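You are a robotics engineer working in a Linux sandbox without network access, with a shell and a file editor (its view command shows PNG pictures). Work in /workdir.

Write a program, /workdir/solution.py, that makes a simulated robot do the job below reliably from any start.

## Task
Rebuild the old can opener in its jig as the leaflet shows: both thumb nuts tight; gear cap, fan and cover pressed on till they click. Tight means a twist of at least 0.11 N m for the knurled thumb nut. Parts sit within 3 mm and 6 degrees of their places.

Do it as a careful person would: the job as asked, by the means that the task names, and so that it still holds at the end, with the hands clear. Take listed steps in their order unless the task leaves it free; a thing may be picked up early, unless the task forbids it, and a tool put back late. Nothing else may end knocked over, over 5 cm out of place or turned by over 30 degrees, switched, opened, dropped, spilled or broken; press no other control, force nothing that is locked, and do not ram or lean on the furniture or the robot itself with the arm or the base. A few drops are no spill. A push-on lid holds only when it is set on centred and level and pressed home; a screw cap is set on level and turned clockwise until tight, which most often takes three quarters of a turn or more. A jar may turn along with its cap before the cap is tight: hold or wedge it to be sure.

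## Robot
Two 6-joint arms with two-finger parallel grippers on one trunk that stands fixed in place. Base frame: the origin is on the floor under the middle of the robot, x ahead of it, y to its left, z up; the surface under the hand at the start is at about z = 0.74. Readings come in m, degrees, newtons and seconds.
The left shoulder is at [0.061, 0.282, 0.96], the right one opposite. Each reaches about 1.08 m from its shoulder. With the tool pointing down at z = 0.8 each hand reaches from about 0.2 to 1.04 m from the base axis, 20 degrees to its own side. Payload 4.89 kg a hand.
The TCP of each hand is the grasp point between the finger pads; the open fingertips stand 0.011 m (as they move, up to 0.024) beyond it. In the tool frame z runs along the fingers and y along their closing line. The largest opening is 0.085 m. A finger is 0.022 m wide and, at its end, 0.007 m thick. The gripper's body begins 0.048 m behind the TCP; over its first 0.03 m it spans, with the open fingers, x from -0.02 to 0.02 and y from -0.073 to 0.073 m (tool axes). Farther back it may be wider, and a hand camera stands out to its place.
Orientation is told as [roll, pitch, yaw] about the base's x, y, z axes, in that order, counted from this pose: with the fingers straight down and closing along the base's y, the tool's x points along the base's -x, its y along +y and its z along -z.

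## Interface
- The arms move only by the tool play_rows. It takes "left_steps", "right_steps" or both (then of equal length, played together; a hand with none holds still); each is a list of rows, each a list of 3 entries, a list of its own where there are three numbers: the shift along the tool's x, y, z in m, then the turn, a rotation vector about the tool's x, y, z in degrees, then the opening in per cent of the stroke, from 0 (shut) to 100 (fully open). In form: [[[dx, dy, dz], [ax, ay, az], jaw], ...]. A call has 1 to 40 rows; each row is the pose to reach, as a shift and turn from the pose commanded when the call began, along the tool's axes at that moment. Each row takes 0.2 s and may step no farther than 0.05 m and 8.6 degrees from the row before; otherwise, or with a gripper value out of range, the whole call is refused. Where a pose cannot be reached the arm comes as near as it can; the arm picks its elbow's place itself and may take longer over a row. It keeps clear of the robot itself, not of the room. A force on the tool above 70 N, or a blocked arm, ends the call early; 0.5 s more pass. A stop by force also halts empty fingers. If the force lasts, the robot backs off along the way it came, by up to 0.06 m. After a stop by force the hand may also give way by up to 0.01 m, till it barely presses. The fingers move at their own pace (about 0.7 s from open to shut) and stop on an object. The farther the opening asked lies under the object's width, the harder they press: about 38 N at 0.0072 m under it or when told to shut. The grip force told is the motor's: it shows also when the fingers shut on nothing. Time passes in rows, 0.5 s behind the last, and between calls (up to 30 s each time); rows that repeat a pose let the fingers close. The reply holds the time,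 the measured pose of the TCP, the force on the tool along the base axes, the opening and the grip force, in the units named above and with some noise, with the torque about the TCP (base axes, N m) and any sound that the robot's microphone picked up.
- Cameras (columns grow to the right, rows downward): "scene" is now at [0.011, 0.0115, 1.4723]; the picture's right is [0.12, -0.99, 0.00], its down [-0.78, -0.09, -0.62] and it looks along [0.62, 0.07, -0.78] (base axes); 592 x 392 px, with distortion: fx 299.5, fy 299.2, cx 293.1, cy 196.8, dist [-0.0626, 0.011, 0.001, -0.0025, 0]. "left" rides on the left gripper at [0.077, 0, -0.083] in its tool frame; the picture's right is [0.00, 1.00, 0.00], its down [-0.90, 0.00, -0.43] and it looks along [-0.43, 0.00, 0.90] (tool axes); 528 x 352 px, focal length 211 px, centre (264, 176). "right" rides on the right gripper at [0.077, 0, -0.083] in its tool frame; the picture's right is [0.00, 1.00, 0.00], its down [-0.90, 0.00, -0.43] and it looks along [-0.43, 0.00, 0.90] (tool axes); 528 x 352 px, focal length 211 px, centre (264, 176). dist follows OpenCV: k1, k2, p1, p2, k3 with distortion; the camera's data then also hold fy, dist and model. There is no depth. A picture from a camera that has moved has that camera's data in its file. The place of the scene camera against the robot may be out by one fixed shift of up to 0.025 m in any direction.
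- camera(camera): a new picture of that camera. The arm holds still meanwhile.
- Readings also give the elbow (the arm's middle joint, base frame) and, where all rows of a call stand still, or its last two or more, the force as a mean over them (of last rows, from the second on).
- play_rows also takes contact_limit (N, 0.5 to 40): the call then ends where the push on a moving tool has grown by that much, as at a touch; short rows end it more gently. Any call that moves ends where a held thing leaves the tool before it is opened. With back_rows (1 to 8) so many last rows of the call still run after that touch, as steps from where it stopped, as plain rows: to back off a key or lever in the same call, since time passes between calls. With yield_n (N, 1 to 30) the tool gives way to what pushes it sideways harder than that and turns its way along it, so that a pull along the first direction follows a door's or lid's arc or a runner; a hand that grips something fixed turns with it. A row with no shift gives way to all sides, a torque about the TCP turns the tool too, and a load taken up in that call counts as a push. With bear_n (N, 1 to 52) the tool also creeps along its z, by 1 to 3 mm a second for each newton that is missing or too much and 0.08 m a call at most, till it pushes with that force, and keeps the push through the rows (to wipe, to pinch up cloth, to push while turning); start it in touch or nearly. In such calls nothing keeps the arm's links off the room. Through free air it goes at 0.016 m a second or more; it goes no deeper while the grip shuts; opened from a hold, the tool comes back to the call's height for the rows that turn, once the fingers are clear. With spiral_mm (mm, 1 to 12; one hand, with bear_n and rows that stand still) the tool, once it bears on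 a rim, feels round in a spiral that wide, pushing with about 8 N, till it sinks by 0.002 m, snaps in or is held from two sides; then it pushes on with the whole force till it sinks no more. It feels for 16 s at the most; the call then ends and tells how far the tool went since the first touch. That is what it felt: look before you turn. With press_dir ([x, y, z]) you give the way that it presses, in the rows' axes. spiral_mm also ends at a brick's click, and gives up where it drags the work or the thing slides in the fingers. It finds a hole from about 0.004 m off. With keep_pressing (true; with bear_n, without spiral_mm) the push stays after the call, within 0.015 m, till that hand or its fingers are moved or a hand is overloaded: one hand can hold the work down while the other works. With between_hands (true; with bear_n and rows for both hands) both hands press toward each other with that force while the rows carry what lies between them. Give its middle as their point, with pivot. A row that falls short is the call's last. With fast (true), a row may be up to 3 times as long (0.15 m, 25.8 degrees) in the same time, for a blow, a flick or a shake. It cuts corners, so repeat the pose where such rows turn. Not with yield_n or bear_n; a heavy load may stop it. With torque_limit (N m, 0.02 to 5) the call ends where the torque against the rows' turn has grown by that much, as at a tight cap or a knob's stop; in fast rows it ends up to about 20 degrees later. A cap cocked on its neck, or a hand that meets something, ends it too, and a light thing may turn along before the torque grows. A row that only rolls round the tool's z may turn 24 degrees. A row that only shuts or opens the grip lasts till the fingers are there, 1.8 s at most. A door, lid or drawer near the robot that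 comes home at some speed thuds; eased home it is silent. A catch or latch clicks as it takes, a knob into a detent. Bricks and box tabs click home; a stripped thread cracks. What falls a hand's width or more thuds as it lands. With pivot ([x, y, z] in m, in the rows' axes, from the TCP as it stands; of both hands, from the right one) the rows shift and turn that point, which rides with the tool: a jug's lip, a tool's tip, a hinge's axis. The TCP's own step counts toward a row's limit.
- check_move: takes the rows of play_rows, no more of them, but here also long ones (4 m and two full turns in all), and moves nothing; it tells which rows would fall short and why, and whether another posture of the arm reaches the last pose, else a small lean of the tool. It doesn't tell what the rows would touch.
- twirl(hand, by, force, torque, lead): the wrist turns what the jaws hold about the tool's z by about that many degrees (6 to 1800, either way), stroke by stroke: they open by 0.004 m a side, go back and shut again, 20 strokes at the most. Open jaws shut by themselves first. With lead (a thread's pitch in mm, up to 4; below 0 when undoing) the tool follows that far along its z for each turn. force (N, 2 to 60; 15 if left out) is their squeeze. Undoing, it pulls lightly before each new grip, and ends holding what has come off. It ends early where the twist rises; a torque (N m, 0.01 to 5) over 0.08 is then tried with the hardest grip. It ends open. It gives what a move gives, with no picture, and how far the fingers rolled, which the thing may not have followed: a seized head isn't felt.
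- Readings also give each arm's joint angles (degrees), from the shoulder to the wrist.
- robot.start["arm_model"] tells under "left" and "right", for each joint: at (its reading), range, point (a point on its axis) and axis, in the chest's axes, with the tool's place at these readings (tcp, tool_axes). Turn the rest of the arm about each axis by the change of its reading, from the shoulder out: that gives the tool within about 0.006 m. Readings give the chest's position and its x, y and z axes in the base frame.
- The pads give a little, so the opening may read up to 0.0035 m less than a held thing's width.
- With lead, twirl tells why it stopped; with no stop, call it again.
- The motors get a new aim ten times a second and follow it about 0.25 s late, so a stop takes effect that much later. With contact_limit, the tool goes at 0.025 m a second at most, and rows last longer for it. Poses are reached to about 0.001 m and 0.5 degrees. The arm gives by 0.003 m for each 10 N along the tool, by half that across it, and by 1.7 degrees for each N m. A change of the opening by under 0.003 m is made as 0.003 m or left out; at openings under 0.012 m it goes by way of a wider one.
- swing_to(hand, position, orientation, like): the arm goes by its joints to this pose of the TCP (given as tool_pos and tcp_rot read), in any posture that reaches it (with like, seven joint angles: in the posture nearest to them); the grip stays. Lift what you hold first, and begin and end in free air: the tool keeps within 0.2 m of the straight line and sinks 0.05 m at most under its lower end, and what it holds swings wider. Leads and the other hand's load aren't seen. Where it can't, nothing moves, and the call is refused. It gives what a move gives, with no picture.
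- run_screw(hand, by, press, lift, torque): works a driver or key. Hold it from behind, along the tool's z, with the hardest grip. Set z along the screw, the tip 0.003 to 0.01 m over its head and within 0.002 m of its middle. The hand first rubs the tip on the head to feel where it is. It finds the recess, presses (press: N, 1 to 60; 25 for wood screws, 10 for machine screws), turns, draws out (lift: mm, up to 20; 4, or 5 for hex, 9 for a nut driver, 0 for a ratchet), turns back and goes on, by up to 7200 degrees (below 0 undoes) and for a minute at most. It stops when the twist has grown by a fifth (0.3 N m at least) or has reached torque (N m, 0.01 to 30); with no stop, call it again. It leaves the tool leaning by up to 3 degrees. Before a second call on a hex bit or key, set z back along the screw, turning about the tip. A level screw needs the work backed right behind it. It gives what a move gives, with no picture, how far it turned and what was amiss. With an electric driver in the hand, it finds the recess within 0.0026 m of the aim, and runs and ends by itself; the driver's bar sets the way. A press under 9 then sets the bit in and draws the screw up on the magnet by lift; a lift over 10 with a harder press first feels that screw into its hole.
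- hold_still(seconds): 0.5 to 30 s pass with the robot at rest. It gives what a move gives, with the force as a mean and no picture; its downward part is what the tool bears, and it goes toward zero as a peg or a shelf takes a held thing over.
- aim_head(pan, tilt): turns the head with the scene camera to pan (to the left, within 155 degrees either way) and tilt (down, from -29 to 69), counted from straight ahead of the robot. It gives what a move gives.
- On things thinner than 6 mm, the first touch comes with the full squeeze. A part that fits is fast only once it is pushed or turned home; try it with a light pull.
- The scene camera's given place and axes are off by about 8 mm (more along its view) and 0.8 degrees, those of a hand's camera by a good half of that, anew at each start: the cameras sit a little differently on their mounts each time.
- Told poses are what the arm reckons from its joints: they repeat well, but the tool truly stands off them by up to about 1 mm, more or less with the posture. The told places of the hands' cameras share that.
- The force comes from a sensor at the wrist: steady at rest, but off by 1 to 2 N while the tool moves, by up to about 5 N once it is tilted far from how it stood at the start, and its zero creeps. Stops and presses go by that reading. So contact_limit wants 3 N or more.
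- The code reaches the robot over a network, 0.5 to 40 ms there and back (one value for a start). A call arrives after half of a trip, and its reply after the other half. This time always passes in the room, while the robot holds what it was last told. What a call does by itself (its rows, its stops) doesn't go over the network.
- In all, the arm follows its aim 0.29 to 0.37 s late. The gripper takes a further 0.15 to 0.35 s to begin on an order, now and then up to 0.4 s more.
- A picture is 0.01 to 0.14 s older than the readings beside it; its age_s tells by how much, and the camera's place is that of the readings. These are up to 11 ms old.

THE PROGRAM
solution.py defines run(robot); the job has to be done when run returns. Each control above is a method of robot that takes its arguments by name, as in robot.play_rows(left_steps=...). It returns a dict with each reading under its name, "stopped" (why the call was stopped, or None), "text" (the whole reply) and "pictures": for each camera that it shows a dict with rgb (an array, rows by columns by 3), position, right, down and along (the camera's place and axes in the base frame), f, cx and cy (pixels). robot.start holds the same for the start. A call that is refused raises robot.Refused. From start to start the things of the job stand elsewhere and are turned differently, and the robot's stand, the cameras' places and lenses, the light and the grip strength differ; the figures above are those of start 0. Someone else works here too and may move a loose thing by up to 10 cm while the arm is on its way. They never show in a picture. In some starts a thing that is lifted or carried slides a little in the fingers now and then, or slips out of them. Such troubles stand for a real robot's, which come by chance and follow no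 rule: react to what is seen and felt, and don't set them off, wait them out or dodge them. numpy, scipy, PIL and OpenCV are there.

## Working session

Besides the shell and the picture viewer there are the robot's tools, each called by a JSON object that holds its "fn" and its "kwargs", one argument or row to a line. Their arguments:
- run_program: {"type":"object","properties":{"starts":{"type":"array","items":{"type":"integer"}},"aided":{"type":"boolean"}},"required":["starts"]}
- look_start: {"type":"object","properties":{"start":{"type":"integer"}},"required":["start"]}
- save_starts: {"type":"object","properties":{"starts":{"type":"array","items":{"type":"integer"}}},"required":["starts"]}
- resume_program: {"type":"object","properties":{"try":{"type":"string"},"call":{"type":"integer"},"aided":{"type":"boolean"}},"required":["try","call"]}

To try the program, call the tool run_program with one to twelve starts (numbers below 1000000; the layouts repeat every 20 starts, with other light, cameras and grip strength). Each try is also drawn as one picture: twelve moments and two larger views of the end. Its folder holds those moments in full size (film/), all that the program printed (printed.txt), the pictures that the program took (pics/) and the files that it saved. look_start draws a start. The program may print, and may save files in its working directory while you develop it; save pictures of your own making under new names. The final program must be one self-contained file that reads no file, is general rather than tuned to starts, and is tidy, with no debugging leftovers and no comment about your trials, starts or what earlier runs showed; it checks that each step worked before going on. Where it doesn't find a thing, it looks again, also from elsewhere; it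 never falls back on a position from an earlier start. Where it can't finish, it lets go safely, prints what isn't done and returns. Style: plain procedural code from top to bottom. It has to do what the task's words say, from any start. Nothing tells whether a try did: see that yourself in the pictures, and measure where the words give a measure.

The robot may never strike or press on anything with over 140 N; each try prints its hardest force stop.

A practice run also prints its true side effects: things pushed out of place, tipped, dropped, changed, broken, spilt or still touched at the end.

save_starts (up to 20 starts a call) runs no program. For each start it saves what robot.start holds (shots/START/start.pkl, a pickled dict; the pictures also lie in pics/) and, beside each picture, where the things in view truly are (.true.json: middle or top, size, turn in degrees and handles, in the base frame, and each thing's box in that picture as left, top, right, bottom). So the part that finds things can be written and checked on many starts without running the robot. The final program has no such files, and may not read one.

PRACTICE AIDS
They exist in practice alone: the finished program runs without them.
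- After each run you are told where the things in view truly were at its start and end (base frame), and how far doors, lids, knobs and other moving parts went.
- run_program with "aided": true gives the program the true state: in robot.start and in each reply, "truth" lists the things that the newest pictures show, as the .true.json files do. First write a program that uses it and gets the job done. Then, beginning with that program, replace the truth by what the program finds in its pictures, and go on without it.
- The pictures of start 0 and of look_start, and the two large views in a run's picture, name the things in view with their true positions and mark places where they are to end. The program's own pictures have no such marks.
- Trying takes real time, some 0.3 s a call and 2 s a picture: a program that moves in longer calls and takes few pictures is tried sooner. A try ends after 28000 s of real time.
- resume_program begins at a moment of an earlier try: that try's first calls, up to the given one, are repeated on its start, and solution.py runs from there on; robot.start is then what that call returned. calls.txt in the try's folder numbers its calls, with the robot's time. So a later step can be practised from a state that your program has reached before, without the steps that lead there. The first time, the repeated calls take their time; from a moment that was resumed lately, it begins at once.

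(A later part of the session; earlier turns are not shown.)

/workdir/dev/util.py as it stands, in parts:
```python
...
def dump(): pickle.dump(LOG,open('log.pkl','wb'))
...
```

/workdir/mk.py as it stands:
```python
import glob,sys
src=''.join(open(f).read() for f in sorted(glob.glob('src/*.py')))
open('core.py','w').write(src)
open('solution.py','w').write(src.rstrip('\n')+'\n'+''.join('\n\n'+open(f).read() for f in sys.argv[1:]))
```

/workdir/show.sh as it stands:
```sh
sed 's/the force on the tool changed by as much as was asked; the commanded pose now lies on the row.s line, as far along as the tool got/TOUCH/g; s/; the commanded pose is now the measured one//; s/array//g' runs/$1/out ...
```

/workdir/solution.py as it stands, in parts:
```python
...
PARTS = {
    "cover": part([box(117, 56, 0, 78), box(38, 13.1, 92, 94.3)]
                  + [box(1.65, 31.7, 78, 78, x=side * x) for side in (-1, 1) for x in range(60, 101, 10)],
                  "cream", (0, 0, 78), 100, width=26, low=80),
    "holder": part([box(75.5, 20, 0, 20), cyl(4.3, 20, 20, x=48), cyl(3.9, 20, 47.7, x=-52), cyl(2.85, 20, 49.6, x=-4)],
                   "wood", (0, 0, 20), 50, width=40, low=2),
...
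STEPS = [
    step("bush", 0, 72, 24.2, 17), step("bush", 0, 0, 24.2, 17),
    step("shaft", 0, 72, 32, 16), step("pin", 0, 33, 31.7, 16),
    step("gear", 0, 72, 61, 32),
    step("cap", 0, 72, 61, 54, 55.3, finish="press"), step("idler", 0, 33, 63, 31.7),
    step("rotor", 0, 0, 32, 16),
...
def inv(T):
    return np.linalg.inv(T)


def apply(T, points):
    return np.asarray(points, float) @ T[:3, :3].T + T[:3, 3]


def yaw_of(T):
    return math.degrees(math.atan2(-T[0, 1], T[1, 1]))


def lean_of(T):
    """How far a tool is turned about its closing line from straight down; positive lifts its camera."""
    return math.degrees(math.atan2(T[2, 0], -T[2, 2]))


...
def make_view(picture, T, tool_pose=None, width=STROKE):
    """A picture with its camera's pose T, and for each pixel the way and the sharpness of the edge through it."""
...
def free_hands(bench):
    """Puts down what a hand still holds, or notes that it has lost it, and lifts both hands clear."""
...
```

```bash
cd /workdir; cat dev/r1.py; echo ------; cat dev/e2.py; echo -----; ls runs | tail -12; ls runs/018_start3; head -5 runs/018_start3/calls.txt; cat a1 a2 | grep -v "bad \[\] unsure \[\]"
```

```text
def run(robot):
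    robot=spy(robot); L,R,things,i=setup(robot)
    try: rest(robot,L,R,things,i)
    finally: dump()
------
M0=np.eye(4); M0[:3,:3]=Rotation.from_matrix(np.array([[0,1,0],[-.9,0,-.43],[-.43,0,.9]]).T).as_matrix(); M0[:3,3]=[77,0,-83]
START=0
# kind: width, fingertip height, round, x offset
GRIP=dict(bush=(18,8.5,1,0),shaft=(8,24,1,0),pin=(6,24,1,0),gear=(15,9.7,1,0),cap=(16,2,1,0),idler=(14,18.3,1,0),rotor=(8,60,1,0),spacer=(12,11,1,0),
  stator=(76,3,0,8),bridge=(76,1.5,0,0),nut=(18,3,1,0),fan=(38,1.5,1,0),switch=(28,12,0,7),weight=(76,20,0,0),cover=(26,80,0,0))
NAMES={'bronze bush':'bush','thick drive shaft':'shaft','thin idler pin':'pin','large drive gear':'gear','red idler gear':'idler','motor rotor':'rotor','brass spacer':'spacer','motor stator':'stator','bearing bridge':'bridge','micro switch block':'switch','iron foot weight':'weight','gear retaining cap':'cap','knurled thumb nut':'nut','blue cooling fan':'fan','can opener cover':'cover'}
# kind, x,y,z seat, yaw, z of entry
PLAN=[('bush',0,72,17,0,24.2),('bush',0,0,17,0,24.2),('shaft',0,72,16,0,32),('pin',0,33,16,0,31.7),('gear',0,72,32,0,61),('cap',0,72,54,0,61),('idler',0,33,31.7,0,63),('rotor',0,0,16,0,32),
 ('spacer',30,0,41,0,96),('spacer',-30,0,41,0,96),('stator',0,0,54,-90,96),('bridge',0,0,74,-90,100),('nut',30,0,82,0,96),('nut',-30,0,82,0,96),('fan',0,0,93,0,101),('switch',0,-70,16,-90,24.7),('weight',0,-96.8,16,-90,26.8),('cover',0,0,30,90,37)]
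JIG=[box(80,145,0,14,'w'),box(56,118,0,37,'c'),box(60,8,0,60,'c',y=127),box(40,55,0,105,'s')]
LEAF=[box(12,200,0,20*(k+1),'w',x=216+12+10.2*k,y=-162) for k in range(13)]
def top_of(kind): return max(s['z1'] for s in SHAPES[kind])
def settle(hand,target,H=np.eye(4)):
    for k in range(3):
        miss=target[:3,3]-hand['pose'][:3,3]; tilt=turn_of(inv(hand['pose'])@target)
        if abs(miss[:2]).max()<0.55 and abs(tilt).max()<0.35: break
        T=target.copy(); T[:3,3]=hand['pose'][:3,3]+np.round(miss); go(hand,T)
def travel(hand,T,z=TABLE+170):
    A=hand['pose'].copy(); B=T.copy(); A[2,3]=max(A[2,3],z); B[2,3]=max(B[2,3],z)
    ya,yb=yaw_of(A),yaw_of(B); M=tool(*(A[:3,3]+B[:3,3])/2,(ya+yb)/2)
    return go(hand,A,M,B,T,step=45,rest=1)
def pick(hand,th,yaw,others):
    kind=th['kind']; w,low,rnd,dx=GRIP[kind]; model=SHAPES[kind]; T=th['T']
    def grasp(T):
        y=yaw if rnd else yaw_of(T)+180*round((yaw-yaw_of(T))/180)
        return tool(*apply(T,[dx,0,low+tip_depth(w)]),y)
    G=grasp(T); up=top_of(kind)-low+18
    hand['jaw']=STROKE
    hand['jaw']=min(STROKE,w+12); F=shifted([0,0,max(up,40)])@G@shifted([-45,0,0])
    while gap(apply(F,gripper_points(hand['jaw'])),others)<10: F[2,3]+=10
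    travel(hand,F); TAG[0]=('far',kind); v1=look(hand)
    T,sc=seek(v1,model,T,3,0.5,(0,) if rnd else (-2,0,2)); T=fit([v1],model,T,(2,2,0,0,0,0 if rnd else 2)); T1=T
    go(hand,shifted([0,0,F[2,3]-G[2,3]])@grasp(T),shifted([0,0,up])@grasp(T)); TAG[0]=('near',kind); v2=look(hand)
    T=fit([v1,v2],model,T,(2,2,2,0,0,0 if rnd else 2))
    print(kind,'score %.2f'%sc,'vs truth',T1[:3,3]-th['T'][:3,3],T[:3,3]-th['T'][:3,3],round(yaw_of(T)-yaw_of(th['T']),1))
    if seek(v2,model,T,0,1)[1]<0.35:
        print('MOVED'); go(hand,shifted([0,0,60])@hand['pose']); look(hand); t=min([t for t in LOG[-1]['truth'] if NAMES.get(t['name'])==kind],key=lambda t:np.linalg.norm(np.array(t['centre'])*1000-T[:3,3]))
        th['T']=pose(t['centre'][0]*1000,t['centre'][1]*1000,TABLE,t['yaw'])@pose(-17.5*(kind=='stator')); return pick(hand,th,yaw,others)
    G=grasp(T); 
    go(hand,G,step=4,contact_limit=5); say(hand,'down',T)
    set_jaw(hand,max(0,w-10)); say(hand,'shut',T); G=hand['pose']; held=inv(G)@T
    TAG[0]=('held0',kind); v=look(hand); h0=inv(v['tool'])@fit([v],model,v['tool']@held,(1,1,0,0,0,0 if rnd else 1))
    go(hand,shifted([0,0,25])@G,step=5); say(hand,'lifted',T)
    TAG[0]=('held1',kind,held); v=look(hand); h1=inv(v['tool'])@fit([v],model,v['tool']@held,(1,1,0,0,0,0 if rnd else 1))
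    print('   held',held[:3,3],h0[:3,3],h1[:3,3])
    held[1,3]=0 if rnd else h1[1,3]
    if not rnd: held=h1
    return held
def over(hand,H,step,held):
    kind,x,y,z,yaw,entry=step; rnd=GRIP[kind][2]
    def tool_for(H,zz):
        if rnd:
            T=tool(0,0,0,yaw_of(H)); T[:3,3]=apply(H,[x,y,zz])-apply(T,held[:3,3]); return T
        T=H@pose(x,y,zz,yaw)@inv(held)
        if kind!='stator' and kind!='switch' and abs(yaw_of(T))>95: T=H@pose(x,y,zz,yaw+180)@inv(held)
        return T
    travel(hand,tool_for(H,entry+(25 if kind!='cover' else 75)),tool_for(H,125)[2,3]); TAG[0]=('over',kind,held); v=look(hand)
    if hand['stopped']: say(hand,'STOP in travel'); print(txt(hand)); return
    h=inv(v['tool'])@fit([v],SHAPES[kind],v['tool']@held,(1,1,1,0,2,0 if rnd else 1)); sc=seek(v,SHAPES[kind],v['tool']@held,0,1)[1]
    if kind=='cover': H2=H
    else: H2=housing(dict(v,screens=[dict(T=v['tool']@held,model=SHAPES[kind])]),H)
    print('   housing',(inv(H)@H2)[:3,3],round(yaw_of(inv(H)@H2),2),'held',h[:3,3]-held[:3,3],turn_of(inv(held)@h),'score %.2f w %.1f'%(sc,hand['width']))
    H=hand['H']=H2
    go(hand,tool_for(H,entry+25),tool_for(H,entry+3),step=10); settle(hand,tool_for(H,entry+3))
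    return tool_for
PLACED=[]
def housing(v,H):
    model=HOUSING+[s for i in PLACED for s in placed(i)]
    return fit([v],model,seek(v,model,H,4,0.5,(-1,0,1),4)[0],(1,1,0,0,0,1),(2,1.5,1.2))
def placed(i):
    kind,x,y,z,yaw,_=PLAN[i]; z={'spacer':34}.get(kind,z); T=pose(x,y,z,yaw); out=[]
    for s in SHAPES[kind]:
        p=apply(T,[s['x'],s['y'],0]); a,b=(s['b'],s['a']) if yaw%180 else (s['a'],s['b'])
        out.append(dict(s,x=p[0],y=p[1],z0=s['z0']+z,z1=s['z1']+z,a=a,b=b))
    return out
def foot(hand,H,held): return apply(inv(H)@hand['pose'],held[:3,3])
def sink(hand,H,held,z,step=1.0,**kw):
    d=foot(hand,H,held)[2]-z; ds=[0]
    while ds[-1]<d: ds.append(min(d,ds[-1]+(4 if 7<ds[-1]<d-11 else 1.2)))
    play(hand,[shifted(hand['pose'][2,:3]*-x) for x in ds[1:]+ds[-1:]],**kw); r=hand['robot'].last
    print(f"#{hand['robot'].n}  sink to {z}: foot",foot(hand,H,held),'F',hand['force'],'w %.1f'%hand['width'],hand['stopped'] or '',[l for l in hand['text'].split('\n') if not l.startswith(('left','right','chest','head','clock','stopped','stops so'))])
def leave(hand,H,kind):
    set_jaw(hand,GRIP[kind][0]+4); say(hand,'open',H); T=hand['pose'].copy(); T[2,3]=TABLE+160; go(hand,hand['pose']@shifted([0,0,-15]),step=4,rest=0); go(hand,T,step=20)
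    set_jaw(hand,STROKE); go(hand,hand['pose']@shifted([-20,0,0])); TAG[0]=('done',kind); v=look(hand)
    if kind!='cover': hand['H']=housing(v,H)
    print('   truth',[(np.array(t['centre'])*1000-H[:3,3],t['foot_top_z'],t['yaw'],t['tilt']) for t in LOG[-1]['truth'] or [] if NAMES.get(t['name'])==kind])
def setup(robot,resume=None):
    L,R=new_hand(robot,'left'),new_hand(robot,'right'); START=int(os.getcwd().split('start')[-1])
    C=pickle.load(open('/workdir/cals_tool.pkl','rb'))[START]
    for h in (L,R): h['mount']=M0@C[h['name']][0]; h['H']=C[h['name']][1]
    things=pickle.load(open('/workdir/things.pkl','rb'))[START]; i=0
    if resume:
        S=pickle.load(open(resume,'rb')); things=S['things']; i=S['i']; L['jaw'],R['jaw']=S['jaws']; robot.n=S['n']; L['held']=R['held']=S.get('held')
    return L,R,things,i
def save(robot,L,R,things,i,held=None):
    pickle.dump(dict(things=things,i=i,jaws=(L['jaw'],R['jaw']),n=robot.n,held=held),open(f'state_{robot.n}.pkl','wb')); print('== state',robot.n,i,PLAN[i][0] if i<18 else '')
def fetch(L,R,things,i):
    kind=PLAN[i][0]; th=[t for t in things if t['kind']==kind and not t.get('used')][0]; th['used']=True
    H=L['H']; hand,other=(L,R) if th['T'][1,3]>H[1,3]+30 else (R,L)
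    P=tool(480,H[1,3]+330*other['side'],TABLE+280)
    if np.linalg.norm(other['pose'][:3,3]-P[:3,3])>20: travel(other,P)
    w,low,rnd,dx=GRIP[kind]; others=[dict(t,model=SHAPES[t['kind']]) for t in things if not t.get('used')]+[dict(T=H,model=JIG+LEAF)]
    P=gripper_points(min(85,w+12)); yaws=np.arange(-140,141,10) if rnd else [y for y in wrap(yaw_of(th['T'])+np.array([0,180])) if abs(y)<155]
    yaw=max(yaws,key=lambda y:min(15,gap(apply(tool(*apply(th['T'],[dx,0,low+tip_depth(w)]),y),P),others))-abs(y)/30)
    if kind=='switch' and abs(wrap(yaw-yaw_of(th['T'])))>90: th['T']=th['T']@pose(yaw=180)
    return hand,pick(hand,th,yaw,others)
def txt(hand): return [l.replace('; the commanded pose is now the measured one','') for l in hand['text'].split('\n') if not l.startswith(('left','right','chest','head','stops so')) or 'moment' in l and l.startswith(hand['name'])]

def mom(hand): return hand['robot'].last[hand['name']+'_moment'][2]
def screw(hand,H,x):
    def at(yaw): return tool(*apply(H,[x,0,86+tip_depth(20)]),yaw_of(H)+yaw)
    def roll(yaw,step,**kw):
        rows=line(hand['pose'],at(yaw),50,step); play(hand,[inv(hand['pose'])@T for T in rows+rows[-1:]],**kw)
    def spin(a,step,**kw):
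        n=math.ceil(abs(a)/step); play(hand,[shifted([0,0,0],[0,0,a*min(k,n)/n]) for k in range(1,n+2)],**kw)
    set_jaw(hand,23); go(hand,at(0)); settle(hand,at(0))
    def strokes(n):
        y=yaw_of(inv(H)@hand['pose']); rows=[]; now=0
        def row(a,w): rows.append([[0,0,0],[0,0,float(a)],w/STROKE*100])
        for k in range(n):
            for a in np.linspace(now,y-58,4)[1:]: row(a,23)
            row(y-58,23); row(y-58,14)
            for a in np.linspace(y-58,y+58,4)[1:]: row(a,14)
            row(y+58,14); row(y+58,23); now=y+58
        note(hand,hand['robot'].play_rows(**{hand['name']+'_steps':rows},fast=True)); hand['jaw']=23
    t0=hand['robot'].last['clock']
    for k in range(7):
        strokes(4 if k<4 else 2); st=hand['stopped']
        if st: print('  strokes',st)
        if k<4: continue
        spin(yaw_of(inv(H)@hand['pose'])-45,22); set_jaw(hand,0); m0=mom(hand); ms=[]
        for j in range(9):
            spin(10,10); ms.append(round(mom(hand)-m0,2))
            if ms[-1]>=0.15 or j==1 and ms[-1]<0.04: break
        print('  tighten',k,m0,ms,txt(hand)[2:],hand['robot'].last['clock']-t0)
        if max(ms)>=0.15: break
        set_jaw(hand,23)
def rest(robot,L,R,things,i0,i1=18):
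    PLACED.extend(range(i0))
    for i in range(i0,i1):
        save(robot,L,R,things,i); kind,x,y,z,yaw,entry=PLAN[i]
        hand,held=fetch(L,R,things,i)
        if hand['width']<GRIP[kind][0]-4 or hand['stopped']: print('LOST at lift',hand['stopped']); lost(hand,kind); return
        over(hand,hand['H'],PLAN[i],held); H=hand['H']; save(robot,L,R,things,i,held)
        if hand['width']<GRIP[kind][0]-4 or hand['stopped']: print('LOST on way'); lost(hand,kind); return
        rests={'nut':86,'cap':55.3,'fan':94,'cover':31.5}.get(kind,z)
        for k in range(3):
            if k==2:
                play(hand,[np.eye(4)]*3,bear_n=8,spiral_mm=3); print('  SPIRAL',txt(hand)[2:],foot(hand,H,held),hand['force'])
            else: sink(hand,H,held,rests-3*(kind!='spacer'),contact_limit=4)
            if foot(hand,H,held)[2]<rests+2: break
        else: print('JAMMED'); return
        if kind=='nut': screw(hand,H,x)
        if kind in('fan','cover','cap'):
            for f in (10,20,30,40):
                play(hand,[np.eye(4)]*6,bear_n=f); print('  press',f,txt(hand)[2:],foot(hand,H,held),hand['force'])
                if robot.last.get('heard'): break
        PLACED.append(i); leave(hand,H,kind)
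def lost(hand,kind):
    T=hand['pose'].copy(); T[2,3]=TABLE+220; hand['jaw']=STROKE; go(hand,T); TAG[0]=('lost',kind); look(hand); print([t for t in LOG[-1]['truth'] or [] if NAMES.get(t['name'])==kind])
-----
014_start0
015_start0
016_start0
017_start0
018_start1
018_start14
018_start15
018_start16
018_start17
018_start3
018_start4
018_start9
calls.txt
film
film.png
log.pkl
out.txt
pics
printed.txt
solution.py
state_0.pkl
state_104.pkl
state_117.pkl
state_125.pkl
state_139.pkl
state_146.pkl
state_158.pkl
state_16.pkl
state_165.pkl
state_179.pkl
state_186.pkl
state_198.pkl
state_205.pkl
state_217.pkl
state_224.pkl
state_236.pkl
state_24.pkl
state_243.pkl
state_258.pkl
state_36.pkl
state_43.pkl
state_58.pkl
state_65.pkl
state_77.pkl
state_84.pkl
state_97.pkl
1 2.5 s play_rows
2 6.7 s play_rows
3 6.7 s camera
4 8.4 s play_rows
5 8.4 s camera
2 84s bad ['rotor'] unsure ['rotor']
15 99s bad ['cover'] unsure []
16 91s bad ['rotor'] unsure ['rotor']
```

```bash
cd /workdir; mkdir -p dev_old; mv dev/* dev_old/; cat > dev/spy.py <<'EOF'
import pickle, os, sys, builtins, time as _time
np.set_printoptions(precision=2,suppress=True,linewidth=160)
LOG=[]; ROB=[None]; BENCH=[None]; RESUME=None; HOOK=[None]
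OUT=open('out.txt','w')
def dbg(*a): builtins.print(f"#{ROB[0].n} t{ROB[0].last.get('clock',0):.0f}",*a,file=OUT,flush=True)
def print(*a): builtins.print(*a); dbg('PRINT',*a)
def spy(robot):
    class P:
        start=robot.start; Refused=robot.Refused; n=0; last=robot.start
        def __getattr__(s,k):
            f=getattr(robot,k)
            def g(**kw):
                s.n+=1; r=f(**kw)
                if k not in('camera','check_move'): s.last=r
                if k=='camera': s.rgb=r['pictures'][kw['camera']]['rgb']; s.truth=r.get('truth')
                if r.get('stopped') and 'as much as was asked' not in r['stopped']: dbg('STOP',sys._getframe(2).f_code.co_name,r['stopped'][:150])
                if r.get('heard'): dbg('HEARD',r['heard'])
                return r
            return g
    ROB[0]=P(); return ROB[0]
def _slim(v): return {k:x for k,x in v.items() if k not in('image','edges')}
_look=look
def look(hand):
    v=_look(hand); b=BENCH[0]; v['rgb']=ROB[0].rgb
    LOG.append(dict(_slim(v),tag=sys._getframe(1).f_code.co_name,hand=hand['name'],n=ROB[0].n,truth=ROB[0].truth,load=hand['load'] and dict(hand['load'],held=hand['load']['held'].copy()),H=b and b['housing'].copy(),step=b and len(b['done'])))
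    return v
_seek=seek
def seek(views,model,poses,*a,**k):
    T,sc=_seek(views,model,poses,*a,**k); who=sys._getframe(1).f_code.co_name
    if who in('pick','is_home','get_bearings','measure_housing') or who=='check_hold' and not a: SC.append('%s%.2f'%(who[0],sc))
    return T,sc
SC=[]
def _rel(T): return apply(inv(BENCH[0]['housing']),T[:3,3])
def _trace(name,fmt):
    f=globals()[name]
    def g(*a,**k):
        t0=_time.process_time()
        try: r=f(*a,**k)
        except Trouble as e: dbg(name,'TROUBLE',e,' '.join(SC)); SC.clear(); raise
        s=fmt(r,*a)
        if s is not None: dbg(name,s,' '.join(SC),'cpu%.0f'%(_time.process_time()-t0)); SC.clear()
        return r
    globals()[name]=g
def _foot(hand): return _rel(hand['pose']@hand['load']['held'])
_trace('calibrate',lambda r,*a:f"{r[0][:3,3]} yaw {yaw_of(r[0]):.2f} res {r[1]:.2f}")
_trace('take_stock',lambda r,b,v:'unsure %s'%[t['kind'] for t in b['things'] if not t['sure']])
_trace('pick',lambda h,b,t:f"{t['kind']} {h['name']} at {_rel(t['T'])} yaw {yaw_of(h['pose']):.0f} lean {lean_of(h['pose']):.0f} w {h['width']:.1f} held {h['load']['held'][:3,3]}")
_trace('insert',lambda r,b,h,t:f"foot {_foot(h)} w {h['width']:.1f} H {b['housing'][:2,3]} {yaw_of(b['housing']):.1f}")
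_trace('sink',lambda r,h,d:(SC.append('s%.1f'%_foot(h)[2]) if h['load'] else None))
_trace('press',lambda r,h,t:f"foot {_foot(h)} F {np.array(ROB[0].last[h['name']+'_ft_force'])}")
_trace('screw',lambda r,*a:f"{r}")
_trace('is_home',lambda r,*a:f"{r}")
_trace('put_down',lambda r,b,h:f"{_rel(b['things'][-1]['T'])} up {b['things'][-1]['T'][2,2]:.2f}")
_trace('inspect',lambda r,b,k,s:f"{k} spot {apply(inv(b['housing']),s)} -> "+(f"{_rel(r['T'])} axis {r['T'][:3,2]}" if r else 'None'))
_trace('search',lambda r,*a:f"{r}")
_play=play
def play(hand,rows,jaws=None,**o):
    if HOOK[0]: HOOK[0](hand,rows,jaws,o)
    _play(hand,rows,jaws,**o); who=sys._getframe(1).f_code.co_name
    if who in('regrip','screw'): SC.append('%s%.3f'%(who[0],hand['twist']))
    if 'spiral_mm' in o: SC.append('SPIRAL')
_get_bearings=get_bearings
def get_bearings(bench,hand):
    BENCH[0]=bench; _get_bearings(bench,hand)
_do_step=do_step
def do_step(bench,task):
    BENCH[0]=bench
    if not os.path.exists('first.pkl'): pickle.dump({h['name']:[_slim(v) for v in h['first_views']] for h in bench['hands']},open('first.pkl','wb'))
    S=dict(bench,hands=[{k:x for k,x in h.items() if k not in('robot','first_views')} for h in bench['hands']])
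    pickle.dump(S,open(f'state_{ROB[0].n}.pkl','wb')); dbg('=== step',len(bench['done']),task['kind'])
    return _do_step(bench,task)
_run=run
def run(robot):
    robot=spy(robot)
    try:
        if not RESUME: return _run(robot)
        d,n=RESUME[:2]; bench=pickle.load(open(f'/workdir/runs/{d}/state_{n}.pkl','rb')); first=pickle.load(open(f'/workdir/runs/{d}/first.pkl','rb')); robot.n=n
        for h in bench['hands']:
            h['robot']=robot; h['first_views']=[{**v,**{k:x for k,x in make_view(dict(rgb=v['rgb'],f=1,cx=0,cy=0),v['T']).items() if k in('image','edges')}} for v in first[h['name']]]
        for t in bench['things']:
            if t['kind']!='holder': t['model']=PARTS[t['kind']]['model']
        bench['done']=STEPS[:len(bench['done'])]
        for task in STEPS[len(bench['done']):RESUME[2]]:
            if not do_step(bench,task): break
            bench['done'].append(task)
        free_hands(bench)
    finally: pickle.dump(LOG,open('log.pkl','wb'))
EOF
python3 mk.py dev/spy.py; python3 -c "
import os; os.chdir('/tmp'); exec(open('/workdir/solution.py').read()); print('ok')"; cat a1 a2 | grep -v "bad \[\] unsure \[\]"; cat /tmp/bash_jobs.1000/1ce71ec2ef2c/rc; wc -l a1 a2
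```

```text
ok
2 84s bad ['rotor'] unsure ['rotor']
15 99s bad ['cover'] unsure []
16 91s bad ['rotor'] unsure ['rotor']
  7 a1
  7 a2
 14 totalTraceback (most recent call last):
  File "<string>", line 2, in <module>
    import os; os.chdir('/tmp'); exec(open('/workdir/solution.py').read()); print('ok')
                                                                            ~~~~~^^^^^^
  File "<string>", line 1237, in print
  File "<string>", line 1236, in dbg
AttributeError: 'NoneType' object has no attribute 'n'
cat: /tmp/bash_jobs.1000/1ce71ec2ef2c/rc: No such file or directory
```

{"fn": "run_program", "kwargs": {
  "starts": [1,2,13,7],
  "aided": true
}}

```text
start 1: the program ran to its end; ended at 1200 s after 548 calls; force stops 0; side effects: none; picture: runs/019_start1/film.png
truly, at the start (base frame, m): bronze bush middle [0.369, 0.257, 0.747], turned -69.0 degrees; bronze bush middle [0.726, 0.163, 0.747], turned -37.0 degrees; thick drive shaft middle [0.597, 0.395, 0.766], turned -105.0 degrees; large drive gear middle [0.466, 0.239, 0.749], turned 156.0 degrees; red idler gear middle [0.461, 0.491, 0.753], turned -15.0 degrees; motor rotor middle [0.75, 0.381, 0.782], turned 29.0 degrees; brass spacer middle [0.629, -0.106, 0.75], turned 129.0 degrees; brass spacer middle [0.666, -0.298, 0.75], turned -63.0 degrees; motor stator middle [0.475, -0.19, 0.755], turned -2.0 degrees; bearing bridge middle [0.467, 0.085, 0.744], turned 171.0 degrees; micro switch block middle [0.537, -0.117, 0.751], turned -1.0 degrees; iron foot weight middle [0.719, -0.075, 0.756], turned 124.0 degrees; gear retaining cap middle [0.34, 0.311, 0.745], turned 45.0 degrees; knurled thumb nut middle [0.631, -0.191, 0.745], turned -127.0 degrees;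 knurled thumb nut middle [0.774, -0.195, 0.745], turned 9.0 degrees; blue cooling fan middle [0.735, -0.002, 0.746], turned 175.0 degrees
truly, at the end (base frame, m): can opener cover middle [0.61, 0.099, 0.818], turned -90.0 degrees; shaft holder middle [0.583, 0.345, 0.75], turned -105.0 degrees; knurled bonnet nut middle [0.55, -0.395, 0.748], turned -90.0 degrees; knurled bonnet nut middle [0.62, -0.395, 0.748], turned -90.0 degrees; blue cartridge middle [0.55, -0.465, 0.774], turned -90.0 degrees; domed spout nut middle [0.7, -0.36, 0.753], turned -90.0 degrees; red cartridge middle [0.55, -0.52, 0.774], turned -90.0 degrees; acrylic knob middle [0.695, -0.43, 0.756], turned -90.0 degrees; cartridge holder middle [0.55, -0.52, 0.746], turned -90.0 degrees; rubber valve seat middle [0.63, -0.515, 0.746], turned -90.0 degrees; spray diverter middle [0.55, -0.575, 0.761], turned -90.0 degrees; can opener shell middle [0.61, 0.106, 0.794], turned -90.0 degrees; acrylic knob middle [0.777, -0.43, 0.756], turned -90.0 degrees
Starting over, as the cap slid in the fingers.
Starting over, as the cap slid in the fingers.
Starting over, as the cap slid in the fingers.
Starting over, as the cap slid in the fingers.
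Starting over, as the cap slid in the fingers.
Starting over, as the bridge is not where it was.
The can opener is rebuilt.

start 2: the program ran to its end; ended at 1021 s after 471 calls; force stops 0; side effects: none; picture: runs/019_start2/film.png
truly, at the start (base frame, m): bronze bush middle [0.475, 0.306, 0.747], turned -49.0 degrees; bronze bush middle [0.549, 0.192, 0.747], turned 78.0 degrees; thick drive shaft middle [0.642, 0.405, 0.766], turned -90.0 degrees; thin idler pin middle [0.642, 0.357, 0.767], turned -90.0 degrees; large drive gear middle [0.447, 0.235, 0.749], turned 155.0 degrees; red idler gear middle [0.78, 0.508, 0.753], turned 19.0 degrees; motor rotor middle [0.908, 0.205, 0.782], turned 29.0 degrees; brass spacer middle [0.578, -0.135, 0.75], turned 18.0 degrees; brass spacer middle [0.454, -0.271, 0.75], turned 93.0 degrees; motor stator middle [0.429, -0.12, 0.755], turned -153.0 degrees; bearing bridge middle [0.474, 0.002, 0.744], turned -69.0 degrees; micro switch block middle [0.825, 0.004, 0.751], turned 38.0 degrees; iron foot weight middle [0.512, 0.098, 0.756], turned 59.0 degrees; gear retaining cap middle [0.57, 0.351, 0.745], turned -61.0 degrees; knurled thumb nut middle [0.793, -0.206, 0.745], turned 15.0 degrees; knurled thumb nut middle [0.645, -0.076, 0.745], turned 74.0 degrees
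truly, at the end (base frame, m): can opener cover middle [0.66, 0.099, 0.818], turned 90.0 degrees; shaft holder middle [0.642, 0.353, 0.75], turned -90.0 degrees; knurled bonnet nut middle [0.6, -0.395, 0.748], turned -90.0 degrees; blue cartridge middle [0.6, -0.465, 0.774], turned -90.0 degrees; knurled bonnet nut middle [0.67, -0.395, 0.748], turned -90.0 degrees; domed spout nut middle [0.75, -0.36, 0.753], turned -90.0 degrees; red cartridge middle [0.6, -0.52, 0.774], turned -90.0 degrees; cartridge holder middle [0.6, -0.52, 0.746], turned -90.0 degrees; acrylic knob middle [0.745, -0.43, 0.756], turned -90.0 degrees; rubber valve seat middle [0.68, -0.515, 0.746], turned -90.0 degrees; spray diverter middle [0.6, -0.575, 0.761], turned -90.0 degrees
Starting over, as the cap slid in the fingers.
Starting over, as the cap slid in the fingers.
Starting over, as the cap slid in the fingers.
Starting over, as the cap slid in the fingers.
The can opener is rebuilt.

start 13: the program ran to its end; ended at 1241 s after 526 calls; force stops 0; side effects: none; picture: runs/019_start13/film.png
truly, at the start (base frame, m): bronze bush middle [0.625, 0.408, 0.747], turned 43.0 degrees; bronze bush middle [0.708, 0.419, 0.747], turned 127.0 degrees; thick drive shaft middle [0.611, 0.345, 0.766], turned -88.0 degrees; thin idler pin middle [0.613, 0.297, 0.767], turned -88.0 degrees; large drive gear middle [0.693, 0.258, 0.749], turned -73.0 degrees; red idler gear middle [0.485, 0.405, 0.753], turned -76.0 degrees; motor rotor middle [0.519, 0.165, 0.782], turned 30.0 degrees; brass spacer middle [0.738, -0.115, 0.75], turned -70.0 degrees; brass spacer middle [0.371, -0.305, 0.75], turned -162.0 degrees; motor stator middle [0.445, 0.027, 0.755],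 turned -31.0 degrees; bearing bridge middle [0.676, -0.222, 0.744], turned 103.0 degrees; micro switch block middle [0.793, -0.178, 0.751], turned 48.0 degrees; iron foot weight middle [0.73, 0.162, 0.756], turned 175.0 degrees; gear retaining cap middle [0.547, 0.251, 0.745], turned 67.0 degrees; knurled thumb nut middle [0.526, -0.298, 0.745], turned -108.0 degrees; knurled thumb nut middle [0.623, -0.388, 0.745], turned 139.0 degrees
truly, at the end (base frame, m): can opener cover middle [0.61, 0.051, 0.818], turned 89.0 degrees; shaft holder middle [0.613, 0.293, 0.75], turned -88.0 degrees; knurled bonnet nut middle [0.55, -0.445, 0.748], turned -90.0 degrees; knurled bonnet nut middle [0.62, -0.445, 0.748], turned -90.0 degrees; blue cartridge middle [0.55, -0.515, 0.774], turned -90.0 degrees; domed spout nut middle [0.7, -0.41, 0.753], turned -90.0 degrees; red cartridge middle [0.55, -0.57, 0.774], turned -90.0 degrees; acrylic knob middle [0.695, -0.48, 0.756], turned -90.0 degrees; cartridge holder middle [0.55, -0.57, 0.746], turned -90.0 degrees; rubber valve seat middle [0.63, -0.565, 0.746], turned -90.0 degrees; can opener shell middle [0.61, 0.059, 0.794], turned -90.0 degrees; spray diverter middle [0.55, -0.625, 0.761], turned -90.0 degrees; acrylic knob middle [0.777, -0.48, 0.756], turned -90.0 degrees
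Starting over, as the rotor slipped out of the fingers.
Starting over, as the bridge slipped out of the fingers.
The can opener is rebuilt.

start 7: the program ran to its end; ended at 519 s after 285 calls; force stops 0; side effects: none; picture: runs/019_start7/film.png
truly, at the start (base frame, m): bronze bush middle [0.84, 0.172, 0.747], turned -118.0 degrees; bronze bush middle [0.663, 0.171, 0.747], turned 38.0 degrees; thick drive shaft middle [0.766, 0.319, 0.766], turned -93.0 degrees; thin idler pin middle [0.764, 0.272, 0.767], turned -93.0 degrees; large drive gear middle [0.915, 0.092, 0.749], turned -95.0 degrees; red idler gear middle [0.681, 0.423, 0.753], turned 46.0 degrees; motor rotor middle [0.845, -0.009, 0.785], turned 88.0 degrees; brass spacer middle [0.536, -0.248, 0.75], turned -24.0 degrees; brass spacer middle [0.593, 0.008, 0.75], turned -113.0 degrees; motor stator middle [0.631, -0.164, 0.755], turned 82.0 degrees; bearing bridge middle [0.784, -0.29, 0.744], turned -145.0 degrees; micro switch block middle [0.898, -0.084, 0.751], turned -116.0 degrees; iron foot weight middle [0.592, 0.101, 0.756], turned 55.0 degrees; gear retaining cap middle [0.633, 0.027, 0.745], turned 31.0 degrees; knurled thumb nut middle [0.796, -0.215, 0.745], turned 15.0 degrees; knurled thumb nut middle [0.903, -0.349, 0.745], turned -161.0 degrees
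truly, at the end (base frame, m): bronze bush middle [0.761, 0.072, 0.764], turned -148.0 degrees; bronze bush middle [0.761, 0.0, 0.764], turned 39.0 degrees; thick drive shaft middle [0.761, 0.071, 0.778], turned -90.0 degrees; thin idler pin middle [0.76, 0.033, 0.779], turned -89.0 degrees; large drive gear middle [0.612, 0.259, 0.749], turned -95.0 degrees; red idler gear middle [0.681, 0.423, 0.753], turned 46.0 degrees; motor rotor middle [0.845, -0.009, 0.785], turned 88.0 degrees; brass spacer middle [0.536, -0.248, 0.75], turned -24.0 degrees; brass spacer middle [0.593, 0.008, 0.75], turned -113.0 degrees; motor stator middle [0.631, -0.164, 0.755], turned 82.0 degrees; bearing bridge middle [0.784, -0.29, 0.744], turned -145.0 degrees; micro switch block middle [0.898, -0.084, 0.751], turned -116.0 degrees; iron foot weight middle [0.592, 0.101, 0.756], turned 55.0 degrees; gear retaining cap middle [0.633, 0.027, 0.745], turned 31.0 degrees; knurled thumb nut middle [0.796, -0.215, 0.745], turned 15.0 degrees; knurled thumb nut middle [0.903, -0.349, 0.745], turned -161.0 degrees
Starting over, as the fingers missed the gear.
Starting over, as the fingers missed the gear.
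Starting over, as the fingers missed the gear.
Starting over, as the fingers missed the gear.
Starting over, as the fingers missed the gear.
Starting over, as the fingers missed the gear.
Starting over, as the fingers missed the gear.
Starting over, as the fingers missed the gear.
Starting over, as the gear does not lie still.
Not done: gear, cap, idler, rotor, spacer, spacer, stator, bridge, nut, nut, fan, switch, weight, cover.
```

```bash
cd /workdir; cat a1 a2 | grep -v "bad \[\] unsure \[\]"; sh show.sh 019_start1 230
```

```text
2 84s bad ['rotor'] unsure ['rotor']
7 78s bad ['rotor', 'bridge'] unsure ['rotor', 'bridge']
8 83s bad ['cover'] unsure []
15 99s bad ['cover'] unsure []
16 91s bad ['rotor'] unsure ['rotor']
#25 t34 calibrate [608.93  99.79 740.  ] yaw 0.05 res 0.21 g0.66 cpu4
#50 t71 calibrate [609.75  99.74 740.  ] yaw 0.13 res 0.30 g0.73 cpu4
#50 t71 take_stock unsure []  cpu96
#50 t71 === step 0 bush
#56 t112 pick bush left at [116.46  62.54   0.  ] yaw -0 lean -0 w 18.0 held [ 0.29  0.   33.3 ] p0.82 p0.79 cpu0
#60 t121 insert foot [ 0.68 71.77 17.  ] w 18.0 H [609.77 100.02] 0.2 c0.47 c0.50 m0.81 s17.0 cpu0
#64 t127 is_home True m0.78 i0.77 cpu0
#64 t127 === step 1 bush
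#70 t137 pick bush left at [-240.56  157.55    0.  ] yaw 0 lean 0 w 17.6 held [ 0.   0.  32.9] p0.84 p0.83 cpu0
#74 t147 insert foot [ 0.63 -0.33 16.9 ] w 17.6 H [609.54  99.84] 0.1 c0.33 c0.24 m0.75 s16.9 cpu0
#78 t153 is_home True m0.76 i0.73 cpu0
#78 t153 === step 2 shaft
#84 t165 pick shaft left at [-12.3  294.99   4.  ] yaw -4 lean 0 w 8.0 held [ 0.22  0.   48.7 ] p0.68 p0.68 cpu0
#88 t175 insert foot [ 0.02 71.47 15.9 ] w 8.0 H [609.56 100.04] 0.1 c0.32 c0.38 m0.77 s15.9 cpu0
#92 t180 is_home True m0.75 i0.57 cpu0
#92 t180 === step 3 pin
#102 t194 pick pin left at [-25.18 249.2    4.  ] yaw -5 lean 0 w 6.0 held [-0.4  0.  48.1] p0.66 p0.62 p0.64 p0.66 cpu0
#106 t204 insert foot [ 0.47 32.96 15.9 ] w 6.0 H [609.75  99.83] 0.1 c0.62 c0.65 m0.77 s15.9 cpu0
#110 t211 is_home True m0.76 i0.80 cpu0
#110 t211 === step 4 gear
#116 t221 pick gear left at [-143.58  139.23    0.  ] yaw -0 lean -0 w 16.0 held [ 0.41  0.   34.1 ] p0.84 p0.79 cpu0
#121 t233 insert foot [ 0.53 71.94 32.  ] w 16.0 H [609.98  99.66] 0.2 c0.51 c0.50 m0.76 s32.0 cpu0
#125 t238 is_home True m0.75 i0.77 cpu0
#125 t238 === step 5 cap
#132 t253 pick cap right at [-269.31  210.79    0.  ] yaw -0 lean 0 w 16.0 held [-0.21  0.   26.9 ] p0.59 p0.59 cpu0
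#134 t258 insert TROUBLE the cap slid in the fingers c0.79 c0.55
#134 t258 PRINT Starting over, as the cap slid in the fingers.
#141 t273 put_down [-169.89 -159.14    5.76] up 1.00 s5.8 cpu1
#148 t288 inspect cap spot [-169.93 -159.13   13.76] -> [-168.56 -159.77    0.  ] axis [0. 0. 1.]  cpu1
#148 t288 search True  cpu1
#154 t299 pick cap right at [-167.85 -159.5     0.  ] yaw 3 lean 0 w 16.0 held [-0.45  0.   26.9 ] p0.65 p0.67 cpu0
#156 t304 insert TROUBLE the cap slid in the fingers c0.72 c0.51
#156 t304 PRINT Starting over, as the cap slid in the fingers.
#163 t319 put_down [-167.49 -160.39    3.89] up 1.00 s3.9 cpu1
#170 t334 inspect cap spot [-167.48 -160.4    11.89] -> [-167.55 -161.14    0.  ] axis [-0.  0.  1.]  cpu1
#170 t334 search True  cpu1
#176 t345 pick cap right at [-167.04 -160.58    0.  ] yaw 3 lean 0 w 16.0 held [-0.19  0.   26.5 ] p0.59 p0.66 cpu0
#178 t350 insert TROUBLE the cap slid in the fingers c0.76 c0.55
#178 t350 PRINT Starting over, as the cap slid in the fingers.
#184 t364 put_down [-168.49 -159.66    5.63] up 1.00 s5.6 cpu1
#191 t379 inspect cap spot [-168.51 -159.66   13.63] -> [-170.66 -160.62    0.  ] axis [-0. -0.  1.]  cpu1
#191 t379 search True  cpu1
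#197 t389 pick cap right at [-169.95 -160.38    0.  ] yaw 1 lean -0 w 16.0 held [ 0.15  0.   26.4 ] p0.68 p0.68 cpu0
#199 t394 insert TROUBLE the cap slid in the fingers c0.77 c0.51
#199 t394 PRINT Starting over, as the cap slid in the fingers.
#206 t409 put_down [-169.95 -160.51    5.96] up 1.00 s6.0 cpu1
#213 t424 inspect cap spot [-169.9  -160.5    13.96] -> [-170.69 -160.85    0.  ] axis [-0. -0.  1.]  cpu1
#213 t424 search True  cpu1
#219 t435 pick cap right at [-170.08 -160.55    0.  ] yaw -0 lean 0 w 16.0 held [-0.47  0.   26.4 ] p0.70 p0.62 cpu0
#221 t440 insert TROUBLE the cap slid in the fingers c0.75 c0.49
#221 t440 PRINT Starting over, as the cap slid in the fingers.
#227 t454 put_down [-167.66 -159.67    4.85] up 1.00 s4.9 cpu1
#234 t470 inspect cap spot [-167.67 -159.69   12.85] -> [-169.13 -160.46    0.  ] axis [0. 0. 1.]  cpu1
#234 t470 search True  cpu1
#240 t481 pick cap right at [-168.49 -159.98    0.  ] yaw -1 lean 0 w 16.0 held [ 0.25  0.   26.6 ] p0.61 p0.67 cpu0
#245 t492 insert foot [-0.25 72.12 55.1 ] w 16.0 H [609.14  99.98] 0.1 c0.74 c0.55 m0.77 s55.1 cpu0
#246 t494 HEARD snap
#246 t494 press foot [ 0.69 72.76 53.7 ] F [ 0.7 -0.4 10.8]  cpu0
#250 t500 is_home True m0.81 i0.87 cpu0
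#250 t500 === step 6 idler
#257 t514 pick idler left at [-148.19  390.8     0.  ] yaw -0 lean 0 w 14.4 held [-0.27  0.   42.9 ] p0.87 p0.81 cpu0
#261 t526 insert foot [ 0.11 33.09 31.9 ] w 14.4 H [609.62  99.81] 0.3 c0.72 c0.72 m0.78 s31.9 cpu0
#265 t532 is_home True m0.78 i0.75 cpu0
#265 t532 === step 7 rotor
#271 t543 pick rotor left at [141.75 280.29   0.  ] yaw -0 lean 0 w 8.0 held [ 0.05  0.   85.  ] p0.60 p0.67 cpu0
#277 t556 insert foot [ 0.68 -0.47 15.9 ] w 8.0 H [609.57  99.87] 0.2 c0.48 c0.46 m0.78 s15.9 cpu0
#281 t562 is_home True m0.78 i0.67 cpu0
#281 t562 === step 8 spacer
#288 t576 pick spacer right at [  17.4  -205.89    0.  ] yaw -0 lean 0 w 11.6 held [-0.03  0.   34.7 ] p0.78 p0.80 cpu0
#292 t589 insert foot [30.54  0.04 40.2 ] w 11.6 H [608.95  99.99] 0.1 c0.59 c0.56 m0.79 s40.2 cpu0
#296 t594 is_home True m0.81 i0.64 cpu0
#296 t594 === step 9 spacer
#302 t605 pick spacer right at [  55.49 -397.85    0.  ] yaw 0 lean -0 w 12.0 held [ 0.28  0.   35.2 ] p0.80 p0.82 cpu0
#307 t620 insert foot [-30.1    0.01  40.5 ] w 12.0 H [608.95 100.01] 0.1 c0.75 c0.67 m0.79 s40.5 cpu0
#311 t626 is_home True m0.77 i0.66 cpu0
#311 t626 === step 10 stator
#317 t636 pick stator right at [-152.46 -289.07    0.  ] yaw -2 lean -0 w 76.0 held [ 8.15  0.   18.08] p0.82 p0.78 cpu0
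#324 t654 insert foot [-0.07 -0.1  53.78] w 76.0 H [609.23  99.78] 0.1 c0.77 c0.76 m0.75 s95.7 s53.8 cpu0
#328 t659 is_home True m0.78 i0.78 cpu0
#328 t659 === step 11 bridge
#332 t666 pick TROUBLE the bridge is not where it was p0.93 p0.14
#332 t666 PRINT Starting over, as the bridge is not where it was.
#339 t680 inspect bridge spot [-143.14  -14.82    8.  ] -> None  cpu4
#361 t720 inspect bridge spot [-210.  -93.   13.] -> [-206.89  -78.93    0.  ] axis [ 0. -0.  1.]  cpu4
#361 t720 search True  cpu16
#367 t734 pick bridge right at [-206.67  -79.21    0.  ] yaw -8 lean 0 w 76.0 held [-0.22  0.   16.2 ] p0.93 p0.82 cpu0
#371 t747 insert foot [-0.12 -0.36 74.  ] w 76.0 H [608.97 100.4 ] -0.2 c0.85 c0.85 m0.77 s74.0 cpu0
#375 t752 is_home True m0.77 i0.89 cpu0
#375 t752 === step 12 nut
#381 t763 pick nut right at [  21.95 -290.97    0.  ] yaw -0 lean 0 w 17.6 held [ 0.61  0.   27.1 ] p0.82 p0.79 cpu0
#385 t773 insert foot [30.31 -0.34 86.7 ] w 17.6 H [609.06  99.97] 0.1 c0.72 c0.70 m0.83 s86.7 cpu0
#417 t898 screw True m0.82 r-0.020 r0.000 r0.010 r-0.030 r-0.010 r-0.020 r-0.040 r-0.020 r0.010 r-0.020 r-0.030 r-0.010 r-0.020 r-0.030 r-0.030 r-0.010 r-0.030 r-0.030 r-0.020 r0.000 r0.030 r0.030 r0.080 r0.000 s0.080 s0.130 s0.18
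#420 t902 is_home True m0.80 i0.78 cpu0
#420 t902 === step 13 nut
#426 t913 pick nut right at [ 165.41 -294.17    0.  ] yaw -0 lean -0 w 17.6 held [ 0.57  0.   27.7 ] p0.83 p0.82 cpu0
#431 t925 insert foot [-29.83   0.21  86.7 ] w 17.6 H [608.78  99.83] -0.0 c0.72 c0.67 m0.80 s86.7 cpu0
#473 t1050 screw True m0.76 r-0.040 r-0.040 r0.000 r0.000 r-0.010 r-0.010 r-0.010 r-0.010 r-0.010 r-0.010 r-0.020 r0.010 r-0.010 r0.000 r0.000 r0.020 r-0.020 r0.010 r-0.020 r0.070 r0.030 s0.070 s0.080 s0.090 s0.140 s0.160 s0.190 s
#476 t1054 is_home True m0.80 i0.75 cpu0
#476 t1054 === step 14 fan
#482 t1065 pick fan right at [ 126.17 -102.17    0.  ] yaw -40 lean 0 w 36.8 held [-0.5  0.  24.9] p0.78 p0.73 cpu0
#487 t1076 insert foot [-0.05  0.12 92.4 ] w 36.8 H [608.44 100.58] 0.0 c0.74 c0.71 m0.81 s92.4 cpu0
#489 t1079 HEARD snap
#489 t1079 press foot [ 0.84  0.22 91.1 ] F [ 0.1 -1.1 14.9]  cpu0
#493 t1085 is_home True m0.81 i0.80 cpu0
#493 t1085 === step 15 switch
#499 t1096 pick switch right at [ -72.37 -218.05   -0.  ] yaw -1 lean -0 w 28.0 held [ 7.84 -0.   35.86] p0.74 p0.75 cpu0
#505 t1114 STOP play stopped in row 3 (right hand): it sank and bears again, or is held from two sides
#505 t1114 insert foot [  0.23 -73.27  16.25] w 28.0 H [607.97 100.23] 0.1 c0.61 c0.65 m0.71 s23.0 s22.5 SPIRAL cpu0
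#509 t1120 is_home True m0.81 i0.67 cpu0
#509 t1120 === step 16 weight
#515 t1129 pick weight right at [ 110.59 -176.34    0.  ] yaw -56 lean 0 w 76.0 held [-0.44 -0.   34.4 ] p0.72 p0.71 cpu0
#522 t1146 insert foot [ -0.67 -95.74  16.3 ] w 76.0 H [608.69  98.53] 0.2 c0.67 c0.62 m0.74 s24.6 s16.3 cpu0
#526 t1151 is_home True m0.72 i0.87 cpu0
#526 t1151 === step 17 cover
#535 t1170 pick cover left at [275.09 138.09   0.  ] yaw 1 lean -0 w 25.6 held [  0.46   0.   103.9 ] m0.76 p0.94 p0.93 cpu1
#540 t1184 insert foot [-0.51  0.05 31.5 ] w 25.6 H [609.08  98.74] 0.2 c0.91 c0.92 s31.5 cpu0
#543 t1190 HEARD snap
#543 t1190 press foot [ 0.64 -0.03 29.81] F [-1.5  1.3 19.3]  cpu0
#547 t1196 is_home True i0.91 cpu0
#548 t1200 PRINT The can opener is rebuilt.
```

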